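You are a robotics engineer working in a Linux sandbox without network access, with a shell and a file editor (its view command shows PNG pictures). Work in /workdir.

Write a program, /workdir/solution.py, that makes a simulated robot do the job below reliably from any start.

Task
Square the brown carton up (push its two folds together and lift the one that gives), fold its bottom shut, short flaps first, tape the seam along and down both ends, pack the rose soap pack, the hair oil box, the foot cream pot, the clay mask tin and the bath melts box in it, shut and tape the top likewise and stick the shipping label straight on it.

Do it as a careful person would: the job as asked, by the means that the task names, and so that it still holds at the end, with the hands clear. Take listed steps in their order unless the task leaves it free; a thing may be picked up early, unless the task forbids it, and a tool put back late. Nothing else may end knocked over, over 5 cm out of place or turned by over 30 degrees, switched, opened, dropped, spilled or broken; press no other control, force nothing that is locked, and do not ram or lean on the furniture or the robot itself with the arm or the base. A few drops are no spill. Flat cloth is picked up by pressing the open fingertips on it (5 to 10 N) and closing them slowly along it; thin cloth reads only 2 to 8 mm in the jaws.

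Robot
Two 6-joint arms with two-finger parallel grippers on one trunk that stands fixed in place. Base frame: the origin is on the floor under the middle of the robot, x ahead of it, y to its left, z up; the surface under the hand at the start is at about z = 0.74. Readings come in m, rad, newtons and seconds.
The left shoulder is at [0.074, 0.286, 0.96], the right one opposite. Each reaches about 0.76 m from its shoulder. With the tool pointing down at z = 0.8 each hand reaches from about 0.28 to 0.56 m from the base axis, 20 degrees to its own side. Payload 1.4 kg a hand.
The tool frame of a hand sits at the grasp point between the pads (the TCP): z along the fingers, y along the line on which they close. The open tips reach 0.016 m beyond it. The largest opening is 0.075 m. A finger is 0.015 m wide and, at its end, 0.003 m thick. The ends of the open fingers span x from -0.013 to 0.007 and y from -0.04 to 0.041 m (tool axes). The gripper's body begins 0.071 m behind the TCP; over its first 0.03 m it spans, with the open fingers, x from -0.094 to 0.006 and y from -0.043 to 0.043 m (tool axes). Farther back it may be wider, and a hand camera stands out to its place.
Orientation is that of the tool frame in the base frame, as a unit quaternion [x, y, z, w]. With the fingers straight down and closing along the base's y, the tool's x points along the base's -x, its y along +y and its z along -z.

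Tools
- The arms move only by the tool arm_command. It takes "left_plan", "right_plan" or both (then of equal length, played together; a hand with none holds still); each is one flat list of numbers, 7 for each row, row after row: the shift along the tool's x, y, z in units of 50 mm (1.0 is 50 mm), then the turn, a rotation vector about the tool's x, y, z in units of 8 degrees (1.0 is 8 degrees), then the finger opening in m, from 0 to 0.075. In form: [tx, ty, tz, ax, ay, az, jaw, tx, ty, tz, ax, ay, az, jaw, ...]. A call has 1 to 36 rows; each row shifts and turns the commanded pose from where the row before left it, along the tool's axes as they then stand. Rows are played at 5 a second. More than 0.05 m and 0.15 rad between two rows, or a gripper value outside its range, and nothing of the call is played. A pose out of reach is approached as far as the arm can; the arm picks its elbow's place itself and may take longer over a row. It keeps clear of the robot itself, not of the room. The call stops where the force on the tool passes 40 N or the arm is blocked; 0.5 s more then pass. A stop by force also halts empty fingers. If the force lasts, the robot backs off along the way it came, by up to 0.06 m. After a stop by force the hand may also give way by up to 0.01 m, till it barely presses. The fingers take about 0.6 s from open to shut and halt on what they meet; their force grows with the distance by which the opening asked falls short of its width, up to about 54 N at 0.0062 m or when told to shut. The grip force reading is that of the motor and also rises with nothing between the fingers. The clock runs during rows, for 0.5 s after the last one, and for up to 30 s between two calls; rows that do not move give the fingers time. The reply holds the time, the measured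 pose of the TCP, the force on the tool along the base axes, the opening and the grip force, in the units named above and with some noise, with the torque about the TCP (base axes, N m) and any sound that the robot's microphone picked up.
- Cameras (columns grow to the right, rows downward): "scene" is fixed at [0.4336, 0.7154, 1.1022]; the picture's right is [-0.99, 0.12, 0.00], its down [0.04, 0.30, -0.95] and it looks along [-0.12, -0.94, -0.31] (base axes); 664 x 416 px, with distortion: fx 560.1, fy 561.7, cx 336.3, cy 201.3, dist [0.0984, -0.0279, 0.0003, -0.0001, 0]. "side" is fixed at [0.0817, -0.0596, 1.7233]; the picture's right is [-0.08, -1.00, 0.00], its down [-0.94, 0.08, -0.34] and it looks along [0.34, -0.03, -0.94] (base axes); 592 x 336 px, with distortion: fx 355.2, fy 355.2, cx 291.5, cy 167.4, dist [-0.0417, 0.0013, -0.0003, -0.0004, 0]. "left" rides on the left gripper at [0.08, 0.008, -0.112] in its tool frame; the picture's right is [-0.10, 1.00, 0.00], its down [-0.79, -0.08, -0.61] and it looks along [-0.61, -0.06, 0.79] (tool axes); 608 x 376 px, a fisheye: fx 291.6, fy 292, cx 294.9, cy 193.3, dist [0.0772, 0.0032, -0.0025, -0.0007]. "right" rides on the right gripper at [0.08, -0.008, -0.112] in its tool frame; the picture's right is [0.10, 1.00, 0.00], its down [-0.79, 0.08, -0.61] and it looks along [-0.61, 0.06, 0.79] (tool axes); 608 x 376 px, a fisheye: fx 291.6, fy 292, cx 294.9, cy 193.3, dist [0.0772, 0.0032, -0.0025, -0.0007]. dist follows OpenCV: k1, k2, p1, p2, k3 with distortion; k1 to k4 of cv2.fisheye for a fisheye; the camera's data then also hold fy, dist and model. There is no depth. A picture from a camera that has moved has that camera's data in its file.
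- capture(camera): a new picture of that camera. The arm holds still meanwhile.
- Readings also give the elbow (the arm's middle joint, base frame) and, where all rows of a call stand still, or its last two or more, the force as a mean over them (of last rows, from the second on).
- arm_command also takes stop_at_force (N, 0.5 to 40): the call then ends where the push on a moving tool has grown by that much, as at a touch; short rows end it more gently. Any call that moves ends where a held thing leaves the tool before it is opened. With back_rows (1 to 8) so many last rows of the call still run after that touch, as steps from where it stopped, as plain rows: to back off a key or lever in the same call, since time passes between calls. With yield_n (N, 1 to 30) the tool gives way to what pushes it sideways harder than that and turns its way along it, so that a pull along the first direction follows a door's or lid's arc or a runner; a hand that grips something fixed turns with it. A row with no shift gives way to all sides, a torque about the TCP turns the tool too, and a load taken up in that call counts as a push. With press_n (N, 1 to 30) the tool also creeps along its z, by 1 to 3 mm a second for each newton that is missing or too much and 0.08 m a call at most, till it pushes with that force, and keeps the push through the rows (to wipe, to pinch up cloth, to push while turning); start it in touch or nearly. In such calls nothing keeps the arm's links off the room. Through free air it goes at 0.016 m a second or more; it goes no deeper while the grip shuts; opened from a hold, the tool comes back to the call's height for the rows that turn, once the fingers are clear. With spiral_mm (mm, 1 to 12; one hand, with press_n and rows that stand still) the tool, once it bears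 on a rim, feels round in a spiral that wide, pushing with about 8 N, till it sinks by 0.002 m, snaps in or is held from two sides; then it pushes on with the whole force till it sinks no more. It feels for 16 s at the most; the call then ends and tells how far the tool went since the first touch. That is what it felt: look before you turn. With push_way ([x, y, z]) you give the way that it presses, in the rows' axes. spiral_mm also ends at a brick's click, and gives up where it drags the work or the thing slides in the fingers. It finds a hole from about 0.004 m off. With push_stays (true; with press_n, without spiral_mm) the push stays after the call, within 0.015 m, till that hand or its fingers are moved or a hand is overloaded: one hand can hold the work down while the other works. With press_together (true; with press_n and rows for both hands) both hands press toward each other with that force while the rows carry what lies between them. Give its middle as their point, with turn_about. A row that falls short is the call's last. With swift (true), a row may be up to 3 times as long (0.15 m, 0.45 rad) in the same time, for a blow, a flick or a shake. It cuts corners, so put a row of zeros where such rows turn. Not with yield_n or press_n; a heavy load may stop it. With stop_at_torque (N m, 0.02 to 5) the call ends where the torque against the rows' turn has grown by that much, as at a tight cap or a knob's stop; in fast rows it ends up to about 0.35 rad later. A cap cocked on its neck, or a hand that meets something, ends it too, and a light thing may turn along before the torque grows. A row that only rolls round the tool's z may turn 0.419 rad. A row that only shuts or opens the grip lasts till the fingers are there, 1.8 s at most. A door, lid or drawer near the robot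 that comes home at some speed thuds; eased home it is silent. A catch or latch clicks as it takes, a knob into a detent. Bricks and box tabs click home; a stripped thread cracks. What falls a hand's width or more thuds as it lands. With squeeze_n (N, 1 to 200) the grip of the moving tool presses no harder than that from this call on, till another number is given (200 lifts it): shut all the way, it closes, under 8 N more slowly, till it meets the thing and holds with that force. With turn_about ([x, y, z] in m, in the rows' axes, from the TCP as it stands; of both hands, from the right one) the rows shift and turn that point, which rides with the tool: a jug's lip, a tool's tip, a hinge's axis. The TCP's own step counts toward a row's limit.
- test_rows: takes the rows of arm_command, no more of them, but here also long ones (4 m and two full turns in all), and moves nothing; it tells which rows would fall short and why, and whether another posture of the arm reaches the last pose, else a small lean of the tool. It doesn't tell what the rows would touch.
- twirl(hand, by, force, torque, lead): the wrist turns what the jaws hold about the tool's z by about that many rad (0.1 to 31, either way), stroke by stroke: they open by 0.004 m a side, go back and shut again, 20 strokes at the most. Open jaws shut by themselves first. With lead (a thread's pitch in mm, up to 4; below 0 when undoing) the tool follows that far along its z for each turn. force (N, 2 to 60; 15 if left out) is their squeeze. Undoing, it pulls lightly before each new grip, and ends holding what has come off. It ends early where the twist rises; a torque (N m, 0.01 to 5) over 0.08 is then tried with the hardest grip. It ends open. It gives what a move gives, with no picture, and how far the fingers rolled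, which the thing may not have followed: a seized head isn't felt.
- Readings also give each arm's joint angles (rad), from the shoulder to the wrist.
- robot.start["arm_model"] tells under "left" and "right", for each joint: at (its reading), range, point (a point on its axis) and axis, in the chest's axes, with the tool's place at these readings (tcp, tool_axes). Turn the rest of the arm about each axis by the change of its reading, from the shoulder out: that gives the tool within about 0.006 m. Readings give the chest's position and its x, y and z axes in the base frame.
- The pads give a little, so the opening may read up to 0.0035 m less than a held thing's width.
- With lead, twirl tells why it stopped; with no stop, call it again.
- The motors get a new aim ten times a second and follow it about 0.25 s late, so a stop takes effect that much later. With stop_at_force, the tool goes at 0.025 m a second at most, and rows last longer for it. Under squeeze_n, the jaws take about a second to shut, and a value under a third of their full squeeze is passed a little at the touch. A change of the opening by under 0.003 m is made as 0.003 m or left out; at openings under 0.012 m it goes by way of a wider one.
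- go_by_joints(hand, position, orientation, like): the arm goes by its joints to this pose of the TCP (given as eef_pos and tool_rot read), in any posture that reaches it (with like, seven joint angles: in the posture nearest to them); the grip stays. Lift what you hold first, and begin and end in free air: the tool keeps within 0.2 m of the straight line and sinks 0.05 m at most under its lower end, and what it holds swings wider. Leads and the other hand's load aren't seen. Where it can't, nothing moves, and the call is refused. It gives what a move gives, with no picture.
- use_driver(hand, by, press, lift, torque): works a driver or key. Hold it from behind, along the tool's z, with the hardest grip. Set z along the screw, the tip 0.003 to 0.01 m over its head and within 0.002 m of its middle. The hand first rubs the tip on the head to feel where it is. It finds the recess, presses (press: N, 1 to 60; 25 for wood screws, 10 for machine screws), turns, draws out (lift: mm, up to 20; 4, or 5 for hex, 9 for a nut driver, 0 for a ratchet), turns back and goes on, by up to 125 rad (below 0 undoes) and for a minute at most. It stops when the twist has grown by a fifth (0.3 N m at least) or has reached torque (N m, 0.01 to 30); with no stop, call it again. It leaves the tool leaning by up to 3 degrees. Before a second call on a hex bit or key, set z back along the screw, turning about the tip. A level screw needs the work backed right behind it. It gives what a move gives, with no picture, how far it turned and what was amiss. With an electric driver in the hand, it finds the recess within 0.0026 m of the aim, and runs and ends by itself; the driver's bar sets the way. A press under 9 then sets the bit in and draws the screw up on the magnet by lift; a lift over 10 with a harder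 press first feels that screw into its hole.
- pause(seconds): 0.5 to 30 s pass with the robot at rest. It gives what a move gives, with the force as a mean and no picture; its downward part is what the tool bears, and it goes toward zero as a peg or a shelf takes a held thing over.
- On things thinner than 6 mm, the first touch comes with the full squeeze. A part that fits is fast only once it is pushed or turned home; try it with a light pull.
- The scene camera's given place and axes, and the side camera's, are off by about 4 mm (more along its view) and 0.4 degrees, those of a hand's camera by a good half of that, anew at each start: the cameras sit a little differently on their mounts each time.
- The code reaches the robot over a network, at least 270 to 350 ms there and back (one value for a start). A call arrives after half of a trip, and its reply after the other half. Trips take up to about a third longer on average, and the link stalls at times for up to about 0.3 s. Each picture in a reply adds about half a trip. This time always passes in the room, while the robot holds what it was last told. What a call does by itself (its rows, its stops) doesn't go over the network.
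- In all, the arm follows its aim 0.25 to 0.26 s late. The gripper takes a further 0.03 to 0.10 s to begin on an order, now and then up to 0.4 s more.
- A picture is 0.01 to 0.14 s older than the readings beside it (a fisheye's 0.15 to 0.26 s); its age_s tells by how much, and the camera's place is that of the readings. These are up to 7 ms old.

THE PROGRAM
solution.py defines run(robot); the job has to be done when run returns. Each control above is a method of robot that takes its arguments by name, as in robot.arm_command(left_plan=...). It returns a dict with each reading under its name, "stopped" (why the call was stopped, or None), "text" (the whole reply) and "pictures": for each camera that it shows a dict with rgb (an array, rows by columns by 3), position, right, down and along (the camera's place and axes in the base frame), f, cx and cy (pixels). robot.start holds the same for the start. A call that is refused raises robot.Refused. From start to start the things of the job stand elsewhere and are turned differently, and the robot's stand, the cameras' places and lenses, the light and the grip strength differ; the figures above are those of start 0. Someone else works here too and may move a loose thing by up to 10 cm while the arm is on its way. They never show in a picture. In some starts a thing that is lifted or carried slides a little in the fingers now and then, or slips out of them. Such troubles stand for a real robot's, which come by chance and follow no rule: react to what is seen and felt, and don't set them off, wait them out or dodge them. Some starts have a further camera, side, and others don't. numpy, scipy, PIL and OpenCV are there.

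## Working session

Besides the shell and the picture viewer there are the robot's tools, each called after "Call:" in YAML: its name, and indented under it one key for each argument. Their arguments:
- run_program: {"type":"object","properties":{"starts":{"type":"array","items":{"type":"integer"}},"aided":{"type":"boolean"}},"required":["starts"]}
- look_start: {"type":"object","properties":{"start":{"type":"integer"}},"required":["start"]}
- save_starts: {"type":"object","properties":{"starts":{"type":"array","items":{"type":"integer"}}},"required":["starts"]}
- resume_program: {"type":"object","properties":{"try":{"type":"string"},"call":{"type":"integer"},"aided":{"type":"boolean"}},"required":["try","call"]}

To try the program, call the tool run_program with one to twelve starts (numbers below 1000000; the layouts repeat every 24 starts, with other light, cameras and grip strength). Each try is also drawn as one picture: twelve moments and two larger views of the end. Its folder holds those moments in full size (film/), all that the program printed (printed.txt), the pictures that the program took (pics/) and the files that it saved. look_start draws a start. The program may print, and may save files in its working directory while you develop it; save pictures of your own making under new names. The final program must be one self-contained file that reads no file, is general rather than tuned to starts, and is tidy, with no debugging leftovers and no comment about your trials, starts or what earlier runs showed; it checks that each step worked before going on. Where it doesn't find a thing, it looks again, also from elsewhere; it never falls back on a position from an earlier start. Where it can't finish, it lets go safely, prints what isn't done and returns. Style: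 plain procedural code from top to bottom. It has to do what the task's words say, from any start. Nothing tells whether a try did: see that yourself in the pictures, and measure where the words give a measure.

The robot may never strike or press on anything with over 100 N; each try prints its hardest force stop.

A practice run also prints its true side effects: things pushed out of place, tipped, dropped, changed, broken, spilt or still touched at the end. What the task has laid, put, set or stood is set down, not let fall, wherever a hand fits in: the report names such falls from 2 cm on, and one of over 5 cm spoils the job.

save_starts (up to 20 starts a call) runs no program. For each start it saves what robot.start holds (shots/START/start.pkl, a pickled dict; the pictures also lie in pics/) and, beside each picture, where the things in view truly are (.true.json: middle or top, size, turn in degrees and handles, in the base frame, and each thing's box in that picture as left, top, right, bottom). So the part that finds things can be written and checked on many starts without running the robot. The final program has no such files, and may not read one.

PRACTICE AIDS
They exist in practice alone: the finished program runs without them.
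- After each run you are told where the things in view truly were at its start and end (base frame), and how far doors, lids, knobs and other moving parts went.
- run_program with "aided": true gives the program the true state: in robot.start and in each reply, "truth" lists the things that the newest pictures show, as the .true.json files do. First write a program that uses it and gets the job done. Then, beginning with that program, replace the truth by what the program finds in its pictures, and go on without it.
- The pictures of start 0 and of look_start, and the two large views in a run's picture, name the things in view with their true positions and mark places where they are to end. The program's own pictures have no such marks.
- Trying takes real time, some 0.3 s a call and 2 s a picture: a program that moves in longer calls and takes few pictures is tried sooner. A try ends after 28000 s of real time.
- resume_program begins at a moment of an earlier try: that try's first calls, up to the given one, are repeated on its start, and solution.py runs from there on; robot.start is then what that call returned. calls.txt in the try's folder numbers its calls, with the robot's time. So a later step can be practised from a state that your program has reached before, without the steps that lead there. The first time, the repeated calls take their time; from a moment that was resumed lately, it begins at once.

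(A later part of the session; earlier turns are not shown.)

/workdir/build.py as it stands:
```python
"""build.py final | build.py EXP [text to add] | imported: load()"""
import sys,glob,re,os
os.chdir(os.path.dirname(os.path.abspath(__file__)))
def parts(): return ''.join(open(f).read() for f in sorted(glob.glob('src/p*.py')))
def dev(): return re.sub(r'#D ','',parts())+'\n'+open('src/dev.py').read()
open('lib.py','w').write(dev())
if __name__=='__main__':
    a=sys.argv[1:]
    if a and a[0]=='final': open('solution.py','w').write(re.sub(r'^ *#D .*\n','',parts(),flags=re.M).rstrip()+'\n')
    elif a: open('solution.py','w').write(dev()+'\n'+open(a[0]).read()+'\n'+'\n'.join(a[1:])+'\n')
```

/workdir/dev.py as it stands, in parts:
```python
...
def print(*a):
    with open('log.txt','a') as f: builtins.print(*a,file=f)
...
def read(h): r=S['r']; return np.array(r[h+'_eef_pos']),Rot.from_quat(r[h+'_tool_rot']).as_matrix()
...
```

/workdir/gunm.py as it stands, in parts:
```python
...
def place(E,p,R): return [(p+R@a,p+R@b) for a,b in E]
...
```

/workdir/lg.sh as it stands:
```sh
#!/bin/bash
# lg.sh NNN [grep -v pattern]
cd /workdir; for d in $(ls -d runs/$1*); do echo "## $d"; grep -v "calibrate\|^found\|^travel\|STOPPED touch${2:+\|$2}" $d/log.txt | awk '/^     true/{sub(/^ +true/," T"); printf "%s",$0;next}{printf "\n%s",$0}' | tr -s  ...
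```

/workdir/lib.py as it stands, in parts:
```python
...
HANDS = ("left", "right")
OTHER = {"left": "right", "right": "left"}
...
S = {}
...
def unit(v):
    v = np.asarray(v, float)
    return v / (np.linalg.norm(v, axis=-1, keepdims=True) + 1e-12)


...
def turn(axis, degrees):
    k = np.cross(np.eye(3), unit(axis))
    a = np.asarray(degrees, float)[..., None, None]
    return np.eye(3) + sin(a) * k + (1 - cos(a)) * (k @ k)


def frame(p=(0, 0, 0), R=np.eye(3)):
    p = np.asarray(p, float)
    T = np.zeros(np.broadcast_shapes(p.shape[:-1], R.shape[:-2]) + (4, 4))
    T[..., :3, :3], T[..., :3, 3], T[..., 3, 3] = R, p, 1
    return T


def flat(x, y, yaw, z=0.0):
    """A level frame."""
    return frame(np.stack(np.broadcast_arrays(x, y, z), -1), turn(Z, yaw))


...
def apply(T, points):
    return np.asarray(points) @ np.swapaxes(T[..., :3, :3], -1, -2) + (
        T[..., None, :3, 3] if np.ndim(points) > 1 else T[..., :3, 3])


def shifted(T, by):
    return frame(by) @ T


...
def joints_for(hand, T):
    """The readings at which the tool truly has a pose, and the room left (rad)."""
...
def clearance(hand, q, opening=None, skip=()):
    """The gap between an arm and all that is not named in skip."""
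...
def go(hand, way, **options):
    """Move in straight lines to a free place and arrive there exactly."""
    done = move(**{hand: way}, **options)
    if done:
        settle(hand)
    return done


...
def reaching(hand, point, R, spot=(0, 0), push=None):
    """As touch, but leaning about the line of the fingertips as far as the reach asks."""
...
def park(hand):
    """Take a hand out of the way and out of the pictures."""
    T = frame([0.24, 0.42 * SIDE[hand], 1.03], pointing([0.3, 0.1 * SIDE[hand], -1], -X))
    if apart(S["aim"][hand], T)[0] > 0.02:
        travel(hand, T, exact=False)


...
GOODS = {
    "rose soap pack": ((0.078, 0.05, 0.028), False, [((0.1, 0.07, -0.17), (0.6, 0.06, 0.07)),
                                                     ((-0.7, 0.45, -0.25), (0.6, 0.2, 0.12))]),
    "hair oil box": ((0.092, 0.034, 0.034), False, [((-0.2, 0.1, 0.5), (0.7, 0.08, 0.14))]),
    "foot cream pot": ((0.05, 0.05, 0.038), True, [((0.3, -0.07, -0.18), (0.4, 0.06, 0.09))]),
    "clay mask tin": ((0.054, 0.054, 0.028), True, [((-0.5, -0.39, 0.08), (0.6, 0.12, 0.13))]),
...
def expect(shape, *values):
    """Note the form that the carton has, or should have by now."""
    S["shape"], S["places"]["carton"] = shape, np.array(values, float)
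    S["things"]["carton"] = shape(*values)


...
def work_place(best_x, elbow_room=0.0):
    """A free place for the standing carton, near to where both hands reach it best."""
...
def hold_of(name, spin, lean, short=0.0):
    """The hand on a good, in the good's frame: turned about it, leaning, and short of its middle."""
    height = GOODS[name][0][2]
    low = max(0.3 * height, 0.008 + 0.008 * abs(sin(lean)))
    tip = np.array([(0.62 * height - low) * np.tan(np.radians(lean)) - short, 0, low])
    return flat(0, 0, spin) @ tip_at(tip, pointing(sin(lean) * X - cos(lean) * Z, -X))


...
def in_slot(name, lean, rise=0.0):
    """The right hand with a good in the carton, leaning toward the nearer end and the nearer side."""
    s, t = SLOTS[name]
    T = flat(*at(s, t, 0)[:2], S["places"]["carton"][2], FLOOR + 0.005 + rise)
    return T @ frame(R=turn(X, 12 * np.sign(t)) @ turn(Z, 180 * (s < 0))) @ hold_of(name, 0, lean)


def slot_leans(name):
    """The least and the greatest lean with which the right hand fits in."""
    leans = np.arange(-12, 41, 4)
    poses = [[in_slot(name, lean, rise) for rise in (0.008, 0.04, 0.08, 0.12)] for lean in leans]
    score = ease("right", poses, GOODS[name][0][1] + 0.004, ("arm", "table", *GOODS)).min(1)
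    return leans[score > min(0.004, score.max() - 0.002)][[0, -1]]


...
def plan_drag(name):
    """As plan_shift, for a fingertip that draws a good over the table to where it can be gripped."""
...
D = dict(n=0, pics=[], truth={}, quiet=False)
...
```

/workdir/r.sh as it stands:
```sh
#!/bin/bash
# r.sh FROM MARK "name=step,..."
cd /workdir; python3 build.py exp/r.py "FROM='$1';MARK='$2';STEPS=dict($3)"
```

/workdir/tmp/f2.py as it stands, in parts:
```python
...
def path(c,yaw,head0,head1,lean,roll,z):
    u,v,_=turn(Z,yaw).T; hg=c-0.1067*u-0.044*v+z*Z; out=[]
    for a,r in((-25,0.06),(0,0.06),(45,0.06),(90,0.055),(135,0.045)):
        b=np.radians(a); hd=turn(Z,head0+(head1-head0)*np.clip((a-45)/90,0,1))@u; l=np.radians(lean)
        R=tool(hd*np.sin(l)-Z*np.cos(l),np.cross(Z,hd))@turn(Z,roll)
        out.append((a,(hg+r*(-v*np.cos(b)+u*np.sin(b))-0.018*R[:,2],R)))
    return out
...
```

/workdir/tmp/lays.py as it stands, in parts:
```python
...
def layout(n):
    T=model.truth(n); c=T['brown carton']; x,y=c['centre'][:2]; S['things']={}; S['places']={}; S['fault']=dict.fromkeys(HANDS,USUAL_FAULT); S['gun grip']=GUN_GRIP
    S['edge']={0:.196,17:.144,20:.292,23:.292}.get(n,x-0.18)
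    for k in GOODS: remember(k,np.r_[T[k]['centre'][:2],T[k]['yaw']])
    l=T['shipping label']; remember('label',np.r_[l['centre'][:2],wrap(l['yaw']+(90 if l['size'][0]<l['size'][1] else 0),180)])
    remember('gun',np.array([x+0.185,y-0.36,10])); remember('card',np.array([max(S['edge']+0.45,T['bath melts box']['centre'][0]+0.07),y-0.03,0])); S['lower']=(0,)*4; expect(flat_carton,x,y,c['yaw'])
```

```bash
cd /workdir; cat src/p6_things.py src/p7_survey.py src/p9a_square.py; cat exp/r.py; cat tmp/lays.py tmp/t5.py
```

```text
# ------------------------------------------------------ the things of the job

# Colours are lists of (tone over that of the table, spread).
CARD = [((-0.4, 0.125, 0.155), (0.7, 0.055, 0.11))]
WOOD = [((-0.1, 0, 0.02), (0.45, 0.05, 0.08))]
TEAL = [((-0.6, -0.62, -0.14), (0.6, 0.2, 0.1))]
TAPE = [((-0.5, 0.25, 0.4), (0.6, 0.1, 0.16))]
PAPER = [((0.28, -0.07, -0.16), (0.5, 0.06, 0.09))]
SLATE = [((-1.2, -0.11, -0.2), (0.4, 0.07, 0.1))]
# Size, whether round, and colours.
GOODS = {
    "rose soap pack": ((0.078, 0.05, 0.028), False, [((0.1, 0.07, -0.17), (0.6, 0.06, 0.07)),
                                                     ((-0.7, 0.45, -0.25), (0.6, 0.2, 0.12))]),
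    "hair oil box": ((0.092, 0.034, 0.034), False, [((-0.2, 0.1, 0.5), (0.7, 0.08, 0.14))]),
    "foot cream pot": ((0.05, 0.05, 0.038), True, [((0.3, -0.07, -0.18), (0.4, 0.06, 0.09))]),
    "clay mask tin": ((0.054, 0.054, 0.028), True, [((-0.5, -0.39, 0.08), (0.6, 0.12, 0.13))]),
    "bath melts box": ((0.056, 0.046, 0.036), False, [((-0.4, -0.22, -0.39), (0.8, 0.07, 0.11))])}
GUN_HEIGHT = TABLE + 0.03


def lying_frame(x, y, yaw, shear):
    """The middle of a carton whose near wall lies on the table at (x, y)."""
    middle = HALF_WIDTH * np.array([cos(shear), 0, sin(shear)]) + BOARD * Z
    return flat(x, y, yaw, TABLE) @ frame(middle, turn(X, 90))


def flat_carton(x, y, yaw):
    """Two layers of board, each of a short and a long panel with their flaps."""
    blocks = []
    for start, end, low, slope in ((-0.105, 0.105, 0, 0), (0.105, 0.255, 0, 2),
                                   (-0.105, 0.045, 0.004, 2), (0.045, 0.255, 0.009, 0)):
        panel = flat(x, y, yaw, TABLE) @ frame([start, 0, low], turn(Y, -slope))
        reach = HALF_HEIGHT + FLAP - 0.002 * slope
        blocks.append(block((0, end - start), (-reach, reach), (0, BOARD), panel))
    return blocks


def good_blocks(name, x, y, yaw, z=TABLE):
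    (length, across, height), is_round, _ = GOODS[name]
    return [block((-length / 2, length / 2), (-across / 2, across / 2), (0, height),
                  flat(x, y, yaw, z), is_round)]


def feeder_blocks(x, y, yaw):
    """The label at (x, y), with its length along the heading, and the feeder under it."""
    T = flat(x, y, yaw, TABLE)
    return [block((-0.057, 0.057), (-0.038, 0.038), (0.0748, 0.0754), T),
            block((-0.022, 0.085), (-0.06, 0.06), (0, 0.074), T)]


def gun_blocks(x, y, yaw):
    """Roll, handle and roller of the tape gun that lies with its roller at (x, y)."""
    T = flat(x, y, yaw, GUN_HEIGHT)
    return [block((-0.157, -0.049), (0.006, 0.114), (-0.024, 0.024), T, True),
            block((-0.29, -0.163), (0.0205, 0.0425), (-0.016, 0.018), T),
            block((-0.012, 0.012), (-0.012, 0.012), (-0.024, 0.024), T, True)]


def card_blocks(x, y, yaw):
    """The instruction card that leans at the back of the table, and the room behind it."""
    T = flat(x, y, yaw, TABLE)
    return [block((0, 0.003), (-0.21, 0.21), (0, 0.3), T @ frame(R=turn(Y, 27))),
            block((0.03, 0.3), (-0.21, 0.21), (0, 0.04), T)]


def ring(x, y, z, along, across, n=10):
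    angles = np.arange(n) * 360 / n
    return np.c_[x + along * cos(angles), y + across * sin(angles), np.full(n, z)]


def look_of(name):
    """A thing's shape, its coloured parts, and the headings (from, to, step) it may have."""
    if name == "carton":
        return flat_carton, [(filling(flat_carton(0, 0, 0)[2:]), CARD, 1)], (-130, -45, 12)
    if name == "card":
        before = np.vstack([grid([-0.02], np.linspace(-0.2, 0.2, 7), [TABLE]),
                            grid([0, 0.03], [-0.24, 0.24], [TABLE])])
        return (lambda x, y, yaw: card_blocks(x, y, yaw)[:1],
                [(filling(card_blocks(0, 0, 0)[:1], 5), PAPER, 0.7), (before, WOOD, 0.3)],
                (-30, 31, 10))
    if name == "gun":
        top = GUN_HEIGHT + 0.024
        return gun_blocks, [(filling(gun_blocks(0, 0, 0)[1:2], 3), TEAL, 0.4),
                            (ring(-0.103, 0.06, top, 0.022, 0.022, 6), TEAL, 0.3),
                            (ring(-0.103, 0.06, top, 0.046, 0.046), TAPE, 0.3)], (-50, 70, 10)
    if name == "label":
        label, feeder = feeder_blocks(0, 0, 0)
        return (lambda x, y, yaw: feeder_blocks(x, y, yaw)[:1],
                [(filling([label]), PAPER, 0.5), (filling([feeder], 3), SLATE + PAPER, 0.3),
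                 (ring(0.03, 0, TABLE + 0.02, 0.05, 0.05), SLATE, 0.2)], (-60, 70, 15))
    (length, across, height), is_round, colours = GOODS[name]
    around = ring(0, 0, TABLE, 0.6 * length + 0.025, 0.6 * across + 0.025)
    return (lambda x, y, yaw: good_blocks(name, x, y, yaw),
            [(filling(good_blocks(name, 0, 0, 0), 3), colours, 0.65), (around, WOOD, 0.35)],
            (0, 1, 0) if is_round else (0, 180, 30))


def locate(name, pics, xs, ys, count=3):
    """The best place of a thing within ranges of x and y, and how well it fits there."""
    shape, parts, (first, last, step) = look_of(name)
    cover = [b for other, some in S["things"].items() if other != name for b in some]
    pitch = 0.02 if name in GOODS else 0.03
    places = grid(np.arange(*xs, pitch), np.arange(*ys, pitch), np.arange(first, last, step or 1))
    middle = np.mean([T[:3, 3] for T, _, _ in shape(0, 0, 0)], 0)
    taken = block_gap(put(flat(*places.T), np.array([[*middle, 0.015]])), cover) < 0
    places, best = places[~taken | taken.all()], (-1.0, None)
    starts = search(pics, parts, places, (pitch, pitch, step), count)
    if last == 180:
        (x, y, yaw), colour = starts[0]
        starts += [((x + along * cos(yaw), y + along * sin(yaw), yaw + more), colour)
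                   for along, more in ((0, -22), (0, 22), (0, 90), (0.012, 0), (-0.012, 0))]
    for place, colour in starts:
        place, share, _ = fit(pics, shape, place, (0.015, 0.015, step or 0.01), cover,
                              (12, 8, 5, 3, 2.5))
        best = max(best, (min(colour, 0.4) * 2.5 * share, place), key=lambda each: each[0])
    return best[1], best[0]


def table_edge(pics):
    """How far ahead the table begins."""
    xs = np.arange(0.1, 0.5, 0.004)
    lines = grid(xs, np.arange(-0.5, 0.15, 0.02), [TABLE]).reshape(len(xs), -1, 3)
    wood = colour_scores(pics, [likeness(pic, WOOD) for pic in pics], lines)
    return xs[np.argmax(wood[4:] - wood[:-4] + 0.5 * wood[4:] - xs[:-4] - wood[:-4]) + 2]


def remember(name, place):
    whole = {"label": feeder_blocks, "card": card_blocks}.get(name, look_of(name)[0])
    S["places"][name], S["things"][name] = place, whole(*place)


# ------------------------------------------------------- survey and calibration

# Postures (degrees) that look at the table and show up the faults of each joint.
SURVEY = {
    "left": [[8, 30, 129, 73, 19, 45], [0, 26, 158, -77, 16, 68], [15, 44, 123, -71, 28, -98],
             [13, 57, 48, 72, 32, -81], [36, 37, 74, 50, 52, 56], [62, 46, 65, 75, 120, 67],
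             [74, 47, 71, 79, 132, -79], [68, 49, 65, 60, 140, -106],
             [52, -27, 164, -36, 130, -38], [42, -27, 149, -21, 77, 111]],
    "right": [[-8, -28, 138, 64, 95, 54], [-22, -8, 168, -26, 32, 57], [-20, 11, 166, -54, 29, -104],
              [-22, -19, 125, 14, 49, -93], [-17, 54, 44, 79, 86, -75], [-3, 58, 47, 79, 46, 58],
              [54, 40, 97, 68, 151, 39], [71, 37, 102, -5, 168, 108], [68, 31, 114, 77, 145, -96],
              [20, 0, 110, 50, 95, 0]]}


def survey_pictures():
    S["things"] = {"unseen": [block((0.15, 0.9), (-0.8, 0.8), (TABLE, 0.83))],
                   "card": card_blocks(0.53, -0.4, 0) + card_blocks(0.53, 0, 0)}
    for hand in HANDS:
        park(hand)
    pics = [snap(name) for name in fixed_cameras()]
    for hand in HANDS:
        for q in np.radians(SURVEY[hand]):
            travel(hand, true_chain(hand, q)[0], exact=False)
            pics.append(snap(hand))
        park(hand)
    return pics


# An arm's faults: joint offsets, footing, camera mount, sag and play of the joints.
USUAL_FAULT = np.r_[0, 0.25, 0, 0, 0, 0, 0.001, 0, 0, 0, -0.85, 0, 0.001, 0, 0.001, 0, 0, 0,
                    0.037, 0.043, 0.37, 0.7, 0.1, 0.04, 0, 0.11, 0.08, 0.05]
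FAULT_SPREAD = np.r_[0.5, 0.4, 0.4, 3, 2, 2, [0.0012] * 3, 0.1, 0.4, 0.01, 0.0015, 0.0015,
                     0.0025, [0.2] * 3, 0.01, 0.03, 0.07, 0.2, 0.4, [0.06] * 5]
STAND_SPREAD = np.r_[[0.005] * 3, [0.4] * 3]


def matched_features(pics):
    """Pairs of sight lines (picture, picture, line, line) to the same spot of the room."""
    sift = cv2.SIFT_create(contrastThreshold=0.02)
    features = {}
    for k, pic in enumerate(pics):
        if pic["name"] in HANDS:
            grey = cv2.resize(cv2.cvtColor(pic["rgb"], cv2.COLOR_RGB2GRAY), None,
                              fx=1.5, fy=1.5, interpolation=cv2.INTER_CUBIC)
            free = cv2.resize(cv2.erode(pic["free"], np.ones((7, 7))), grey.shape[::-1])
            spots, looks = sift.detectAndCompute(grey, free)
            if len(spots) > 5:
                pixels = (np.array([spot.pt for spot in spots]) + 0.25) / 1.5 - 0.5
                features[k] = sight_lines(pic, pixels), np.sqrt(looks / looks.sum(1)[:, None])
    pairs = []
    for i, j in itertools.combinations(features, 2):
        unlike = 1 - features[i][1] @ features[j][1].T
        best, ranked = unlike.argmin(1), np.sort(unlike, 1)
        good = (ranked[:, 0] < 0.55 * ranked[:, 1]) & (unlike.argmin(0)[best] == range(len(best)))
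        a, b = features[i][0][good], features[j][0][best[good]]
        A, B = pics[i]["T"], pics[j]["T"]
        skew = np.cross(a @ A[:3, :3].T, b @ B[:3, :3].T) @ unit(B[:3, 3] - A[:3, 3])
        pairs += [(i, j, *a[k], *b[k]) for k in np.flatnonzero(np.abs(skew) < 0.15)[:40]]
    return np.array(pairs)


def pair_misses(frames, pairs):
    """By how many pixels the two sight lines of each pair pass each other."""
    A, B = frames[pairs[:, 0].astype(int)], frames[pairs[:, 1].astype(int)]
    a = np.einsum("nij,nj->ni", A[:, :3, :3], pairs[:, 2:5])
    b = np.einsum("nij,nj->ni", B[:, :3, :3], pairs[:, 5:8])
    base = unit(B[:, :3, 3] - A[:, :3, 3])
    norm = np.sqrt(2.001 - (a * base).sum(1) ** 2 - (b * base).sum(1) ** 2)
    return 290 * (np.cross(a, b) * base).sum(1) / norm


def calibrate(pics, pairs, things, reaches):
    """Fit the faults of arms and cameras, and the places of things {name: shape}."""
    cameras = [*HANDS, *fixed_cameras()]
    spreads = [FAULT_SPREAD if name in HANDS else STAND_SPREAD for name in cameras]
    spreads += [[0.02, 0.02, 5]] * len(things)
    cuts = np.cumsum([len(each) for each in spreads])[:-1]
    spread = np.concatenate(spreads)
    v = np.concatenate([S["fault"][name] for name in cameras]
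                       + [S["places"][name] for name in things])
    prior = np.r_[USUAL_FAULT, USUAL_FAULT, 0 * v[56:cuts[len(cameras) - 1] if things else None],
                  v[len(v) - 3 * len(things):]]
    groups = {name: [k for k, pic in enumerate(pics) if pic["name"] == name] for name in cameras}

    def unpack(w):
        values = dict(zip([*cameras, *things], np.split(w, cuts)))
        frames = np.zeros((len(pics), 4, 4))
        for name, group in groups.items():
            every = {key: np.array([pics[k].get(key) for k in group]) for key in ("q", "given")}
            frames[group] = camera_frame(dict(every, name=name), values[name])
        return values, frames, [b for name in things for b in things[name](*values[name])]

    def misses(w):
        _, frames, blocks = unpack(w)
        edges = edge_misses(pics, frames, blocks, found) if found else []
        return np.r_[pair_misses(frames, pairs), edges]

    for reach in reaches:
        found = sightings(pics, unpack(v)[2], (), reach) if things else []
        weights = np.concatenate([np.ones(len(pairs))] + [0.5 * each[-1] for each in found])
        v, left, _ = robust_step(misses, v, prior, spread, weights, 0.3 * reach)
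        values, frames, _ = unpack(v)
        for pic, T in zip(pics, frames):
            pic["T"], pic["eye"] = T, T[:3, 3]
        #D log("calibrate", reach, len(pairs), len(left) - len(pairs), np.median(np.abs(left[:len(pairs)])).round(2), np.median(np.abs(left[len(pairs):])).round(2) if found else "")
    S["fault"].update({name: values[name] for name in cameras})
    S["places"].update({name: values[name] for name in things})
    for pic in pics:
        develop(pic)
    return np.mean(np.abs(left) < 1.5)


def survey(pics):
    """Calibrate arms and cameras on the room, and find all things of the job."""
    S["things"] = {}
    pairs = matched_features(pics)
    calibrate(pics, pairs, {}, (50, 25, 12, 6, 4))
    balance(pics)
    place, quality = locate("carton", pics, (0.22, 0.65), (-0.42, 0.1), 2)
    if quality < 0.15:
        raise Failed("the flat carton is not seen")
    S["places"]["carton"] = place
    calibrate(pics, pairs, {"carton": flat_carton}, (16, 10, 6, 4, 3))
    remember("carton", S["places"]["carton"])
    S["edge"] = edge = table_edge(pics)
    for name in ("card", "label", "gun", *GOODS):
        xs, ys = {"card": ((edge + 0.25, edge + 0.6), (-0.5, 0.15)),
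                  "gun": ((edge + 0.2, edge + 0.55), (-0.8, -0.2))}.get(
                      name, ((edge, edge + 0.5), (-0.35, 0.45)))
        place, quality = locate(name, pics, xs, ys)
        #D log("found", name, place, "%.2f" % quality)
        if quality > 0.15:
            remember(name, place)


# ------------------------------------------------------- squaring the carton up

def leaning(lean, out):
    """Tool axes that point down, lean toward the carton's left end and reach outward."""
    v = axes()[1]
    return turn(v, lean) @ pointing(sin(out) * v - cos(out) * Z, -v)


def fold_stop(out, t, lean, s=-0.113, z=0.0, push=None):
    """The shut left fingers on the table at the left fold."""
    return touch("left", at(s, t, z), leaning(-lean, out), (0.007, 0.003), push)


def fold_lifter(out, t, s, z, push=None):
    """The shut right fingers with a corner of their end at the right fold."""
    return touch("right", at(s, t, z), leaning(20, out), (0.007, 0.003), push)


def choose_stop():
    def stop_poses(*how):
        return [fold_stop(*how, -0.115, 0.01), fold_stop(*how, -0.125, 0.1)]

    return choose("left", stop_poses, grid([15, 30, 45], [-0.02, -0.045, 0.02], [34, 30, 24]),
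                  0, ("carton", "table", "arm"), 0.008)[0]


def crack_open(level):
    """Push the folds together and lift the right one. Tells whether the carton gave."""
    how = {}

    def lifter_poses(*way):
        return [fold_lifter(*way, s, z) for s, z in ((0.26, 0.01), (0.26, 0.08), (0.18, 0.13))]

    def hovers():
        how["left"] = choose_stop()
        how["right"] = choose("right", lifter_poses, grid([20, 35, 5], [-0.01, -0.035, 0.02]),
                              0, ("carton", "table", "arm"), 0.008)[0]
        return {"left": fold_stop(*how["left"], z=0.09),
                "right": fold_lifter(*how["right"], 0.262, 0.09)}

    approach(hovers, 0.0)
    L, R, u = how["left"], how["right"], axes()[0]
    move(fold_stop(*L, z=0.006), fold_lifter(*R, 0.263, 0.009))
    settle(*HANDS, within=0.001)
    feel("left", -0.012 * Z)
    move(fold_stop(*L, push=-3 * Z), fold_lifter(*R, 0.26, level), step=0.005)
    settle("right", within=0.0007)
    move(right=fold_lifter(*R, 0.254, level), step=0.005)
    settle("right", within=0.0007)

    def pushed(height, newtons):
        reach = np.sqrt(0.36 ** 2 - height ** 2)
        along = (reach * u + height * Z) / 0.36
        return (fold_stop(*L, push=0.7 * max(newtons - 4, 0) * u - (3 + 0.2 * newtons) * Z),
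                fold_lifter(*R, reach - 0.109, height + level, -newtons * along))

    def gap():
        return np.linalg.norm(apply(pose("left"), 0.016 * Z) - apply(pose("right"), 0.016 * Z))

    move(*zip(pushed(0, 0), pushed(0.002, 4), pushed(0.02, 6)), step=0.005)
    move(*pushed(0.08, 7), step=0.015)
    before = gap()
    for newtons in range(13, 32, 3):
        move(*pushed(0.08, newtons), step=0.005)
        gave = gap() < before - 0.001 * newtons
        #D log("   %d N gap %.1f" % (newtons, 1000 * (before - gap())))
        if gave:
            break
    if gave:
        arc = [fold_lifter(*R, 0.103 + 0.15 * cos(shear), 0.003 + 0.15 * sin(shear), -push * u)
               for shear, push in ((45, 5), (62, 3), (50, 0), (25, 0))]
        move([fold_stop(*L, push=-3 * Z)] * len(arc), arc, step=0.015)
    else:
        move(*zip(pushed(0.08, 5), pushed(0.005, 3)), step=0.015)
    move([fold_stop(*L, -0.118, 0.005), fold_stop(*L, -0.12, 0.09)],
         [fold_lifter(*R, 0.262, 0.06), fold_lifter(*R, 0.262, 0.13)])
    return gave


def on_corner(out, t, shear, shift=0.0, push=None):
    """The open right hand on the upper right corner of the lying carton."""
    depth = np.interp(shear, [30, 60, 105, 135], [0.012, 0.02, 0.02, 0.014])
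    lean = np.degrees(np.arcsin(depth / OPEN)) + np.interp(shear, [45, 75], [4, 0])
    s, z = 0.105 + 0.15 * cos(shear), 0.007 + 0.15 * sin(shear) - depth
    if shear > 90 - lean:
        s += (BOARD + (depth - BOARD) * -cos(shear)) / sin(shear)
    else:
        s += BOARD * sin(shear) - (depth - BOARD - BOARD * cos(shear)) * np.tan(np.radians(lean))
    return touch("right", at(s + shift, t, z), leaning(lean, out), (0.007, -OPEN / 2), push)


def lean_over():
    """Lean the opened carton well past square, so that it springs back to square."""
    how = {}

    def corner_poses(*way):
        return [on_corner(*way, shear) for shear in (S["places"]["carton"][3], 60, 90, 135)]

    def hovers():
        how["left"] = choose_stop()
        how["right"] = choose("right", corner_poses, grid([20, 35, 5], [-0.005, -0.03]),
                              OPEN, ("carton", "arm"), 0.008)[0]
        return {"right": shifted(on_corner(*how["right"], S["places"]["carton"][3], 0.025), 0.06 * Z)}

    def crowded(shift):
        points = filling(lying(*at(shift, 0, 0)[:2], yaw, 135)[9:], 6)
        return block_gap(np.c_[points, np.full(len(points), 0.012)], all_but("carton")) < 0

    approach(hovers, OPEN)
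    L, R, u = how["left"], how["right"], axes()[0]
    yaw, first = S["places"]["carton"][2:]
    shift = next((shift for shift in (0, 0.02) if not crowded(shift)), 0.04)
    #D log("   shift", shift)
    travel("left", fold_stop(*L, -0.122, 0.06), 0.0, exact=False)
    go("left", fold_stop(*L, -0.118, 0.006))
    feel("left", -0.012 * Z)
    move(right=[shifted(on_corner(*R, first, 0.025), 0.003 * Z), on_corner(*R, first, 0.005)])
    arc = [on_corner(*R, shear, -0.003, -push * u - down * Z) for shear, push, down in
           ((30, 2, 0), (45, 3, 0), (60, 3, 1), (75, 3, 3), (85, 3, 4)) if shear > min(first, 80)]
    move([fold_stop(*L, -0.116, push=-3 * Z)] * len(arc), arc, step=0.015)
    if shift:
        move([fold_stop(*L, -0.114, 0.003, 2 * u), fold_stop(*L, shift - 0.116, 0.003, 4 * u)],
             [on_corner(*R, 85, 0, -3 * u - 4 * Z), on_corner(*R, 85, shift, -u - 4 * Z)], step=0.01)
    for down in (14, 22, 30):
        move(right=on_corner(*R, 95, shift, -3 * u - down * Z), step=0.008)
        #D show("95"); tru()
        if force("right")[2] > 10:
            break
    move([fold_stop(*L, shift - 0.124, 0.006), fold_stop(*L, shift - 0.135, 0.03)],
         [on_corner(*R, shear, shift, -3 * u - down * Z) for shear in (97, 100)], step=0.012)
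    move(left=[fold_stop(*L, -0.16, 0.11), fold_stop(*L, -0.25, 0.19)])
    move(right=[on_corner(*R, shear, shift, -push * u - down * Z) for shear, push, down in
                ((108, 2, down - 2), (120, 1, down - 6), (134, 0, 5))], step=0.012)
    #D show("deep"); tru()
    wait(15)
    move(right=[on_corner(*R, 120, shift), on_corner(*R, 100, shift),
                shifted(on_corner(*R, 92, shift + 0.01), 0.02 * Z),
                shifted(on_corner(*R, 85, shift + 0.01), 0.1 * Z)], step=0.015)
    expect(lying, *at(shift, 0, 0)[:2], yaw, 85)
    see_carton(*HANDS, scan=[(3, range(60, 112, 5))])


def square_up():
    S["lower"] = (0, 0, 0, 0)
    expect(flat_carton, *S["places"]["carton"])
    for level in (0.0092, 0.0104, 0.0082, 0.0096, 0.011, 0.0088):
        if crack_open(level):
            expect(lying, *at(-0.005, 0, 0)[:2], S["places"]["carton"][2], 20)
            see_carton(*HANDS, scan=[(3, range(2, 40, 3))])
            if S["places"]["carton"][3] > 10:
                break
            expect(flat_carton, *S["places"]["carton"][:3])
    else:
        raise Failed("the carton does not open")
    for enough in (78, 72, 68):
        lean_over()
        if S["places"]["carton"][3] > enough:
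            return
    raise Failed("the carton does not stay square")


import glob
def run(robot):
    restore(robot, glob.glob('/workdir/runs/%s_start%d' % (FROM, start_no()))[0], MARK)
    try:
        for name, step in STEPS.items(): step(); mark(name)
    except Failed as e: log('FAILED', e)
    finally: save_pics()
import sys; sys.path.insert(0,"/workdir")
from off import *
prep(3)
def layout(n):
    T=model.truth(n); c=T['brown carton']; x,y=c['centre'][:2]; S['things']={}; S['places']={}; S['fault']=dict.fromkeys(HANDS,USUAL_FAULT); S['gun grip']=GUN_GRIP
    S['edge']={0:.196,17:.144,20:.292,23:.292}.get(n,x-0.18)
    for k in GOODS: remember(k,np.r_[T[k]['centre'][:2],T[k]['yaw']])
    l=T['shipping label']; remember('label',np.r_[l['centre'][:2],wrap(l['yaw']+(90 if l['size'][0]<l['size'][1] else 0),180)])
    remember('gun',np.array([x+0.185,y-0.36,10])); remember('card',np.array([max(S['edge']+0.45,T['bath melts box']['centre'][0]+0.07),y-0.03,0])); S['lower']=(0,)*4; expect(flat_carton,x,y,c['yaw'])
import sys; sys.path.insert(0,"/workdir/tmp")
from lays import *
D['stdout']=0; D['quiet']=1
S['weight']={}; S['held']=dict.fromkeys(HANDS)
for n in map(int,sys.argv[1:]):
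    layout(n); t0=time.time(); r=[]
    for k in sorted(GOODS,key=lambda k:-S['places'][k][0]):
      for _ in range(3):
        sc,step,how=plan_gathering(k)
        if step: r.append('%s:%s %s %d %s'%(step.__name__[0].upper(),k.split()[1][:3],how[0][0],1000*sc,how[2][:2].round(2)))
        if not how or sc<0: break
        remember(k,how[2])
    w=work_place(0.42,0.08); S['lower']=(90,)*4; expect(standing,*w,90,0,-36,0,-36); r.append(str(w))
    for k in GOODS:
        for _ in range(3):
            sc,step,how=plan_packing(k); r.append('%s%d%s'%(k.split()[1][:3]+' ' if not _ else '',sc*1000,step.__name__[0].upper()+how[0][0] if how else ''))
            if not how: break
            remember(k,how[2])
        del S['things'][k]
    print(n,*r,'%.0fs'%(time.time()-t0),flush=True)
```

```bash
cd /workdir; cat > ed.py <<'E'
def sub(p,a,b,n=1):
    import glob
    p=glob.glob('/workdir/src/%s*'%p)[0] if '/' not in p else p
    s=open(p).read(); assert s.count(a)>=1,('missing',a[:70]); assert n==0 or s.count(a)==n,('count',s.count(a),a[:70]); open(p,'w').write(s.replace(a,b))
E
python3 - <<'E'
from ed import sub
sub('p9f','''    passing = flat(*(here + np.linspace(0.4, 1, 4)''','''    ways = ways[here[0] + ways[:, 0] > S["edge"] + 0.05]
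    passing = flat(*(here + np.linspace(0.4, 1, 4)''')
sub('p9f','''    if score < 0.003:
        dragged, way = plan_drag(name)
        if dragged > score + 0.002:''','''    if score < 0:
        dragged, way = plan_drag(name)
        if dragged > score + 0.002:''')
sub('p9f','''    way = place - S["places"][name]
    park(OTHER[hand])''','''    way = place - S["places"][name]
    hold = shifted(hold, turn(Z, -place[2]) @ unit(way) * -0.22 * GOODS[name][0][1])
    park(OTHER[hand])''')
E
./r.sh 070 tipped "stand=lambda:(stand_up(*work_place(0.42,0.08)),let_flap_go()),spread=spread_short_flaps,**{k.split()[1]:(lambda k=k:pack_good(k)) for k in GOODS},short=fold_spread_flaps,long=fold_long_flaps,hold=hold_seam"; grep -n "tipped" runs/070*/log.txt
```

```text
14:== tipped at call 351 t=630
```

Call:
resume_program:
  try: "070_start6"
  call: 351
  aided: true

```text
start 6: the program ran to its end; ended at 887 s after 149 calls; force stops 0; side effects: order cream is still touched; picture: runs/074_start6/film.png
truly, at the start (base frame, m): brown carton middle [0.525, -0.155, 0.742], turned -90.0 degrees; rose soap pack middle [0.443, 0.167, 0.754], turned 77.0 degrees; brown carton inside top [0.483, -0.155, 0.818], turned -90.0 degrees; hair oil box middle [0.535, 0.183, 0.757], turned 78.0 degrees; foot cream pot middle [0.4, -0.02, 0.759], turned -7.0 degrees; clay mask tin middle [0.543, 0.063, 0.754], turned 20.0 degrees; bath melts box middle [0.421, 0.079, 0.758], turned 4.0 degrees; shipping label middle [0.64, 0.115, 0.815], turned -90.0 degrees; purple face cloth middle [0.452, 0.385, 0.768], its own corners [[0.475, 0.497, 0.743], [0.511, 0.38, 0.745], [0.418, 0.271, 0.743], [0.516, 0.402, 0.786]], 21% lying open; brown carton left bottom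 flap middle [0.443, -0.125, 0.748], turned to 0.0 degrees (shut 90.0, open 0.0); brown carton front bottom flap middle [0.439, -0.155, 0.742], turned to 0.0 degrees (shut 90.0, open 0.0); brown carton back bottom flap middle [0.439, -0.305, 0.751], turned to 0.0 degrees (shut 90.0, open 0.0); brown carton left wall middle [0.525, -0.125, 0.748], turned to 2.0 degrees (shut 90.0, open 0.0); brown carton right bottom flap middle [0.443, -0.335, 0.744], turned to -0.0 degrees (shut 90.0, open 0.0); brown carton back wall middle [0.525, -0.305, 0.751], turned to 178.0 degrees (shut 90.0, open 0.0); brown carton left top flap middle [0.607, -0.125, 0.748], turned to 0.0 degrees (shut 90.0, open 0.0)
truly, at the end (base frame, m): brown carton middle [0.496, -0.203, 0.79], turned -59.0 degrees; rose soap pack middle [0.483, -0.272, 0.761], turned -59.0 degrees; brown carton inside top [0.43, -0.243, 0.748], turned -59.0 degrees; hair oil box middle [0.44, -0.192, 0.764], turned -58.0 degrees; foot cream pot middle [0.396, -0.011, 0.845], turned -6.0 degrees; clay mask tin middle [0.543, 0.063, 0.754], turned 20.0 degrees; bath melts box middle [0.421, 0.079, 0.758], turned 4.0 degrees; shipping label middle [0.64, 0.115, 0.815], turned -90.0 degrees; brown carton left top flap middle [0.362, -0.134, 0.863], turned to -41.2 degrees (shut 90.0, open 0.0); brown carton left wall middle [0.376, -0.155, 0.79], turned to 87.4 degrees (shut 90.0, open 0.0); brown carton left bottom flap middle [0.397, -0.187, 0.745], turned to 89.7 degrees (shut 90.0, open 0.0); brown carton front top flap middle [0.497, -0.203, 0.876], turned to -1.4 degrees (shut 90.0, open 0.0); brown carton front bottom flap middle [0.463, -0.223, 0.742], turned to 90.1 degrees (shut 90.0, open 0.0); brown carton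 back bottom flap middle [0.4, -0.269, 0.742], turned to 90.0 degrees (shut 90.0, open 0.0); brown carton back top flap middle [0.37, -0.288, 0.876], turned to 3.0 degrees (shut 90.0, open 0.0); brown carton back wall middle [0.368, -0.289, 0.79], turned to 92.6 degrees (shut 90.0, open 0.0)
truly, parts that move: brown carton left bottom flap turns from 90 (shut) to 0 (open) degrees: 0 at the start, 0 to 90 on the way, 89.7 at the end; brown carton front bottom flap turns from 90 (shut) to 0 (open) degrees: 0 at the start, 0 to 90.3 on the way, 90.1 at the end; brown carton back bottom flap turns from 90 (shut) to 0 (open) degrees: 0 at the start, 0 to 90.3 on the way, 90 at the end; brown carton left wall turns from 90 (shut) to 0 (open) degrees: 2 at the start, 2 to 87.4 on the way, 87.4 at the end; brown carton right bottom flap turns from 90 (shut) to 0 (open) degrees: -0 at the start, -0 to 90 on the way, 89.7 at the end; brown carton back wall turns from 90 (shut) to 0 (open) degrees: 178 at the start, 92.6 to 178 on the way, 92.6 at the end; brown carton left top flap turns from 90 (shut) to 0 (open) degrees: 0 at the start, -72.8 to 1.4 on the way, -41.2 at the end; brown carton right wall turns from 90 (shut) to 0 (open) degrees: 87.4 at the start, 87.4 to 87.4 on the way, 87.4 at the end
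```

```bash
cd /workdir; W=150 ./lg.sh 074 "choose\|seen\|heard"
```

```text
## runs/074_start6

 [360] STOPPED stopped in row 4 (left hand): the held thing left the tool; the commanded pose is now the measured o
[362] pinch t=656 | l 356 -188 931 F 1 -1 1 w3.7 | r 240 -412 1032 F 0 1 0 w0.0 T [0.455, -0.164, 0.901] -56.0 tilt 170 sh 87 bT=3 fT=-12
part 0
[364] hanging t=661 | l 445 -118 968 F -5 3 -1 w3.0 | r 240 -412 1032 F 1 0 0 w0.0 T [0.43, -0.164, 0.869] -57.0 tilt 71 sh 87 bT=3 fT=-2
[367] down t=665 | l 480 -165 900 F 4 -4 1 w3.0 | r 240 -412 1032 F 0 0 0 w0.0 T [0.49, -0.196, 0.794] -59.0 tilt 89 sh 87 bT=3 fT=-2
== stand at call 373 t=670
[383] spread t=686 | l 344 -101 871 F 4 -5 2 w0.0 | r 506 -372 875 F -7 3 4 w0.0 T [0.492, -0.199, 0.79] -60.0 tilt 90 sh 87 bT=3 lT=-72 rT=-64
== spread at call 390 t=694
pack rose soap pack [24 28] 0.018 ('shift_good', 'left', array([ 0.504, -0.025, 0. ]))
[401] took rose soap pack t=716 | l 443 161 765 F -2 1 3 w49.8 | r 242 -416 1026 F 1 0 1 w0.0
[407] set t=727 | l 499 -25 766 F 4 -3 2 w49.8 | r 242 -416 1026 F -1 0 0 w0.0
 off [-0.567 0.256 0.001]
pack rose soap pack [24 28] 0.027 None
[420] took rose soap pack t=752 | l 246 421 1027 F 0 -1 0 w69.8 | r 502 -26 765 F 2 3 2 w49.8
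[436] set t=775 | l 246 421 1027 F 1 -1 0 w69.8 | r 480 -276 783 F 0 1 3 w49.8
 off [ 0.901 -0.438 3.976] T [0.496, -0.203, 0.79] -59.0 tilt 90 sh 87 bT=3 lT=-41 rT=-36
 good (array([48., 31., 21.]), 0, 0)
== soap at call 439 t=779
pack hair oil box [20 24] 0.015 ('shift_good', 'left', array([ 0.529, -0.025, 180. ]))
[451] took hair oil box t=799 | l 548 204 770 F -6 0 -1 w33.8 | r 241 -422 1031 F 0 0 0 w57.8
[457] set t=812 | l 505 -23 768 F -2 1 2 w33.8 | r 241 -423 1031 F 0 -1 0 w57.8
 off [-1.568 2.291 2.257]
pack hair oil box [20 24] 0.025 None
[470] took hair oil box t=837 | l 241 421 1029 F 1 0 0 w53.8 | r 531 -23 764 F 4 2 3 w33.8
[485] set t=860 | l 241 421 1029 F 1 -1 1 w53.8 | r 437 -192 776 F -4 -1 0 w33.8
 off [-0.076 0.458 -3.292] T [0.496, -0.203, 0.79] -59.0 tilt 90 sh 87 bT=3 lT=-41 rT=-36
 good (array([-43., 35., 24.]), 1, 0)
== oil at call 488 t=864
pack foot cream pot [24 24] 0.012 None
[499] took foot cream pot t=885 | l 241 421 1029 F 1 0 0 w53.8 | r 400 -15 765 F -4 -3 -1 w49.1
FAILED a place is out of reach of the right arm
```

```bash
cd /workdir; cat > tmp/t7.py <<'E'
import sys; sys.path.insert(0,"/workdir/tmp")
from lays import *
D['stdout']=0; D['quiet']=1
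S['weight']={}; S['held']=dict.fromkeys(HANDS)
for n in (6,0,17,20):
    layout(n); w=work_place(0.42,0.08); S['lower']=(90,)*4; expect(standing,*w,90,0,-38,0,-38); print(n,w)
    for k in GOODS:
        ls=slot_leans(k)
        print('  ',k[:9],ls,[ (np.round(100*joints_for('right',np.array([in_slot(k,l,r) for r in (0,0.06,0.12,0.15,0.19)]))[1]).astype(int)) for l in ls], np.degrees(joints_for('right',in_slot(k,ls[0],0.19))[0]).round(), 'gap', np.round(1000*clearance('right',joints_for('right',np.array([in_slot(k,ls[0],r) for r in (0.008,0.04,0.08,0.12)]))[0],GOODS[k][0][1]+0.004,('arm','table',*GOODS))))
E
python3 tmp/t7.py
```

```text
6 [  0.45  -0.24 -58.  ]
   rose soap [24 28] [array([96, 96, 85, 74, 59]), array([94, 94, 90, 79, 63])] [  5.  21.  83.  54. 106.  63.] gap [ 8.  8.  8. 12.]
   hair oil  [20 24] [array([13, 13, 13, 13, 13]), array([8, 8, 8, 8, 8])] [  12.   23.   79.   73.   67. -111.] gap [ 8.  9.  9. 13.]
   foot crea [28 28] [array([ 13,  13,   1, -10, -26]), array([ 13,  13,   1, -10, -26])] [  13.   35.   63.  103.   67. -111.] gap [ 5.  8.  8. 13.]
   clay mask [ 0 12] [array([21, 21, 21, 10, -6]), array([ 12,  12,   8,  -3, -20])] [  16.   30.   70.   91.   93. -106.] gap [ 7.  8.  9. 13.]
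   bath melt [28 32] [array([83, 64, 44, 33, 17]), array([89, 70, 49, 38, 22])] [  7.  31.  69.  78. 120.  61.] gap [ 7.  7.  7. 12.]
0 [  0.39  -0.23 -58.  ]
   rose soap [24 28] [array([89, 92, 91, 79, 63]), array([86, 89, 89, 82, 67])] [  8.   8.  99.  51. 107.  65.] gap [ 8.  8.  8. 12.]
   hair oil  [20 24] [array([20, 20, 20, 20, 20]), array([15, 15, 15, 15, 15])] [  16.   10.   96.   68.   67. -106.] gap [ 8.  9.  9. 13.]
   foot crea [28 40] [array([ 20,  20,  15,   3, -12]), array([  5,   5,   4,  -7, -22])] [  16.   20.   84.   95.   66. -107.] gap [ 5.  8.  8. 13.]
   clay mask [ 0 12] [array([29, 29, 29, 19,  3]), array([18, 18, 18,  9, -7])] [  20.   17.   89.   86.   92. -101.] gap [ 7.  8.  9. 13.]
   bath melt [28 32] [array([94, 73, 51, 39, 24]), array([92, 76, 54, 43, 27])] [  9.  17.  88.  74. 120.  64.] gap [ 7.  7.  7. 12.]
17 [  0.39  -0.3  -62.  ]
   rose soap [24 28] [array([85, 93, 95, 83, 68]), array([ 81,  89, 100,  88,  72])] [ -4.   7. 101.  49. 104.  58.] gap [ 8.  8.  8. 12.]
   hair oil  [20 20] [array([5, 5, 5, 5, 5]), array([5, 5, 5, 5, 5])] [   4.    9.   97.   71.   67. -115.] gap [ 8.  9.  9. 13.]
   foot crea [28 28] [array([  6,   6,   6,   0, -16]), array([  6,   6,   6,   0, -16])] [   5.   19.   87.   97.   69. -115.] gap [ 5.  8.  8. 13.]
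   clay mask [ 0 12] [array([16, 16, 15, 15,  6]), array([ 5,  5,  5,  5, -7])] [   9.   14.   93.   85.   94. -109.] gap [ 7.  8.  9. 13.]
   bath melt [28 32] [array([101,  82,  60,  48,  33]), array([95, 88, 65, 53, 38])] [ -2.  15.  91.  69. 120.  55.] gap [ 7.  7.  7. 12.]
20 [  0.41  -0.19 -58.  ]
   rose soap [24 28] [array([82, 82, 82, 73, 58]), array([79, 79, 79, 76, 60])] [ 14.  15.  91.  55. 109.  71.] gap [ 8.  8.  8. 12.]
   hair oil  [20 24] [array([30, 30, 30, 30, 30]), array([26, 26, 26, 26, 26])] [  22.   17.   88.   67.   68. -101.] gap [ 8.  9.  9. 13.]
   foot crea [28 40] [array([ 29,  29,  13,   2, -14]), array([ 16,  16,   4,  -7, -22])] [  21.   27.   74.   96.   64. -102.] gap [ 5.  8.  8. 13.]
   clay mask [ 0 12] [array([37, 37, 24, 13, -2]), array([ 27,  27,  16,   5, -11])] [ 25.  25.  78.  89.  91. -97.] gap [ 7.  8.  9. 13.]
   bath melt [28 32] [array([81, 61, 40, 29, 13]), array([81, 64, 43, 32, 16])] [ 15.  25.  78.  80. 120.  70.] gap [ 7.  7.  7. 12.]
```

```bash
cd /workdir; python3 - <<'E'
from ed import sub
sub('p9f','''    return T @ frame(R=turn(X, 12 * np.sign(t)) @ turn(Z, 180 * (s < 0))) @ hold_of(name, 0, lean)
''','''    T = T @ frame(R=turn(X, 12 * np.sign(t)) @ turn(Z, 180 * (s < 0))) @ hold_of(name, 0, lean)
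    return T if rise < 0.15 else reaching("right", apply(T, 0.016 * Z), T[:3, :3])
''')
sub('p9f','(0.008, 0.04, 0.08, 0.12)]','(0.008, 0.04, 0.08, 0.11)]')
sub('p9f','''    go("right", in_slot(name, lean, 0.055))
''','''    go("right", [in_slot(name, lean, rise) for rise in (0.11, 0.055)])
''')
sub('p9f','''shifted(T, 0.07 * Z), shifted(T, 0.18 * Z)])''','''*[in_slot(name, lean, rise) for rise in (0.07, 0.11, 0.18)]])''')
E
./r.sh 074 oil "**{k.split()[1]:(lambda k=k:pack_good(k)) for k in list(GOODS)[2:]},short=fold_spread_flaps,long=fold_long_flaps,hold=hold_seam"
```

```text
(no output)
```

Call:
resume_program:
  try: "074_start6"
  call: 488
  aided: true

```text
start 6: the program ran to its end; ended at 1177 s after 191 calls; force stops 5, the hardest at 47 N; side effects: none; picture: runs/075_start6/film.png
truly, at the start (base frame, m): brown carton middle [0.525, -0.155, 0.742], turned -90.0 degrees; rose soap pack middle [0.443, 0.167, 0.754], turned 77.0 degrees; brown carton inside top [0.483, -0.155, 0.818], turned -90.0 degrees; hair oil box middle [0.535, 0.183, 0.757], turned 78.0 degrees; foot cream pot middle [0.4, -0.02, 0.759], turned -7.0 degrees; clay mask tin middle [0.543, 0.063, 0.754], turned 20.0 degrees; bath melts box middle [0.421, 0.079, 0.758], turned 4.0 degrees; shipping label middle [0.64, 0.115, 0.815], turned -90.0 degrees; purple face cloth middle [0.452, 0.385, 0.768], its own corners [[0.475, 0.497, 0.743], [0.511, 0.38, 0.745], [0.418, 0.271, 0.743], [0.516, 0.402, 0.786]], 21% lying open; brown carton left bottom flap middle [0.443, -0.125, 0.748], turned to 0.0 degrees (shut 90.0, open 0.0); brown carton front bottom flap middle [0.439, -0.155, 0.742], turned to 0.0 degrees (shut 90.0, open 0.0); brown carton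 back bottom flap middle [0.439, -0.305, 0.751], turned to 0.0 degrees (shut 90.0, open 0.0); brown carton left wall middle [0.525, -0.125, 0.748], turned to 2.0 degrees (shut 90.0, open 0.0); brown carton right bottom flap middle [0.443, -0.335, 0.744], turned to -0.0 degrees (shut 90.0, open 0.0); brown carton back wall middle [0.525, -0.305, 0.751], turned to 178.0 degrees (shut 90.0, open 0.0); brown carton left top flap middle [0.607, -0.125, 0.748], turned to 0.0 degrees (shut 90.0, open 0.0)
truly, at the end (base frame, m): brown carton middle [0.424, -0.181, 0.79], turned -108.0 degrees; rose soap pack middle [0.373, -0.226, 0.761], turned -117.0 degrees; brown carton inside top [0.351, -0.157, 0.748], turned -108.0 degrees; hair oil box middle [0.416, -0.137, 0.764], turned -108.0 degrees; foot cream pot middle [0.345, -0.1, 0.766], turned 128.0 degrees; clay mask tin middle [0.34, -0.157, 0.757], turned -170.0 degrees; bath melts box middle [0.308, -0.218, 0.765], turned -109.0 degrees; shipping label middle [0.64, 0.115, 0.815], turned -90.0 degrees; brown carton right top flap middle [0.317, -0.263, 0.872], turned to -2.2 degrees (shut 90.0, open 0.0); brown carton back top flap middle [0.257, -0.134, 0.871], turned to -30.9 degrees (shut 90.0, open 0.0); brown carton left top flap middle [0.382, -0.061, 0.872], turned to 4.1 degrees (shut 90.0, open 0.0); brown carton right wall middle [0.317, -0.262, 0.79], turned to 87.4 degrees (shut 90.0, open 0.0); brown carton back wall middle [0.276, -0.14, 0.79], turned to 92.6 degrees (shut 90.0, open 0.0); brown carton front top flap middle [0.425, -0.181, 0.876], turned to -1.4 degrees (shut 90.0, open 0.0); brown carton left wall middle [0.382, -0.058, 0.79], turned to 87.4 degrees (shut 90.0, open 0.0); brown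 carton right bottom flap middle [0.327, -0.225, 0.745], turned to 89.7 degrees (shut 90.0, open 0.0)
truly, parts that move: brown carton left bottom flap turns from 90 (shut) to 0 (open) degrees: 0 at the start, 0 to 89.9 on the way, 89.7 at the end; brown carton front bottom flap turns from 90 (shut) to 0 (open) degrees: 0 at the start, 0 to 90.2 on the way, 90 at the end; brown carton back bottom flap turns from 90 (shut) to 0 (open) degrees: 0 at the start, 0 to 90.2 on the way, 90 at the end; brown carton left wall turns from 90 (shut) to 0 (open) degrees: 2 at the start, 2 to 87.4 on the way, 87.4 at the end; brown carton right bottom flap turns from 90 (shut) to 0 (open) degrees: -0 at the start, -0 to 89.9 on the way, 89.7 at the end; brown carton back wall turns from 90 (shut) to 0 (open) degrees: 178 at the start, 92.6 to 178 on the way, 92.6 at the end; brown carton left top flap turns from 90 (shut) to 0 (open) degrees: 0 at the start, -72.8 to 35.6 on the way, 4.1 at the end; brown carton right wall turns from 90 (shut) to 0 (open) degrees: 87.4 at the start, 87.4 to 87.4 on the way, 87.4 at the end
```

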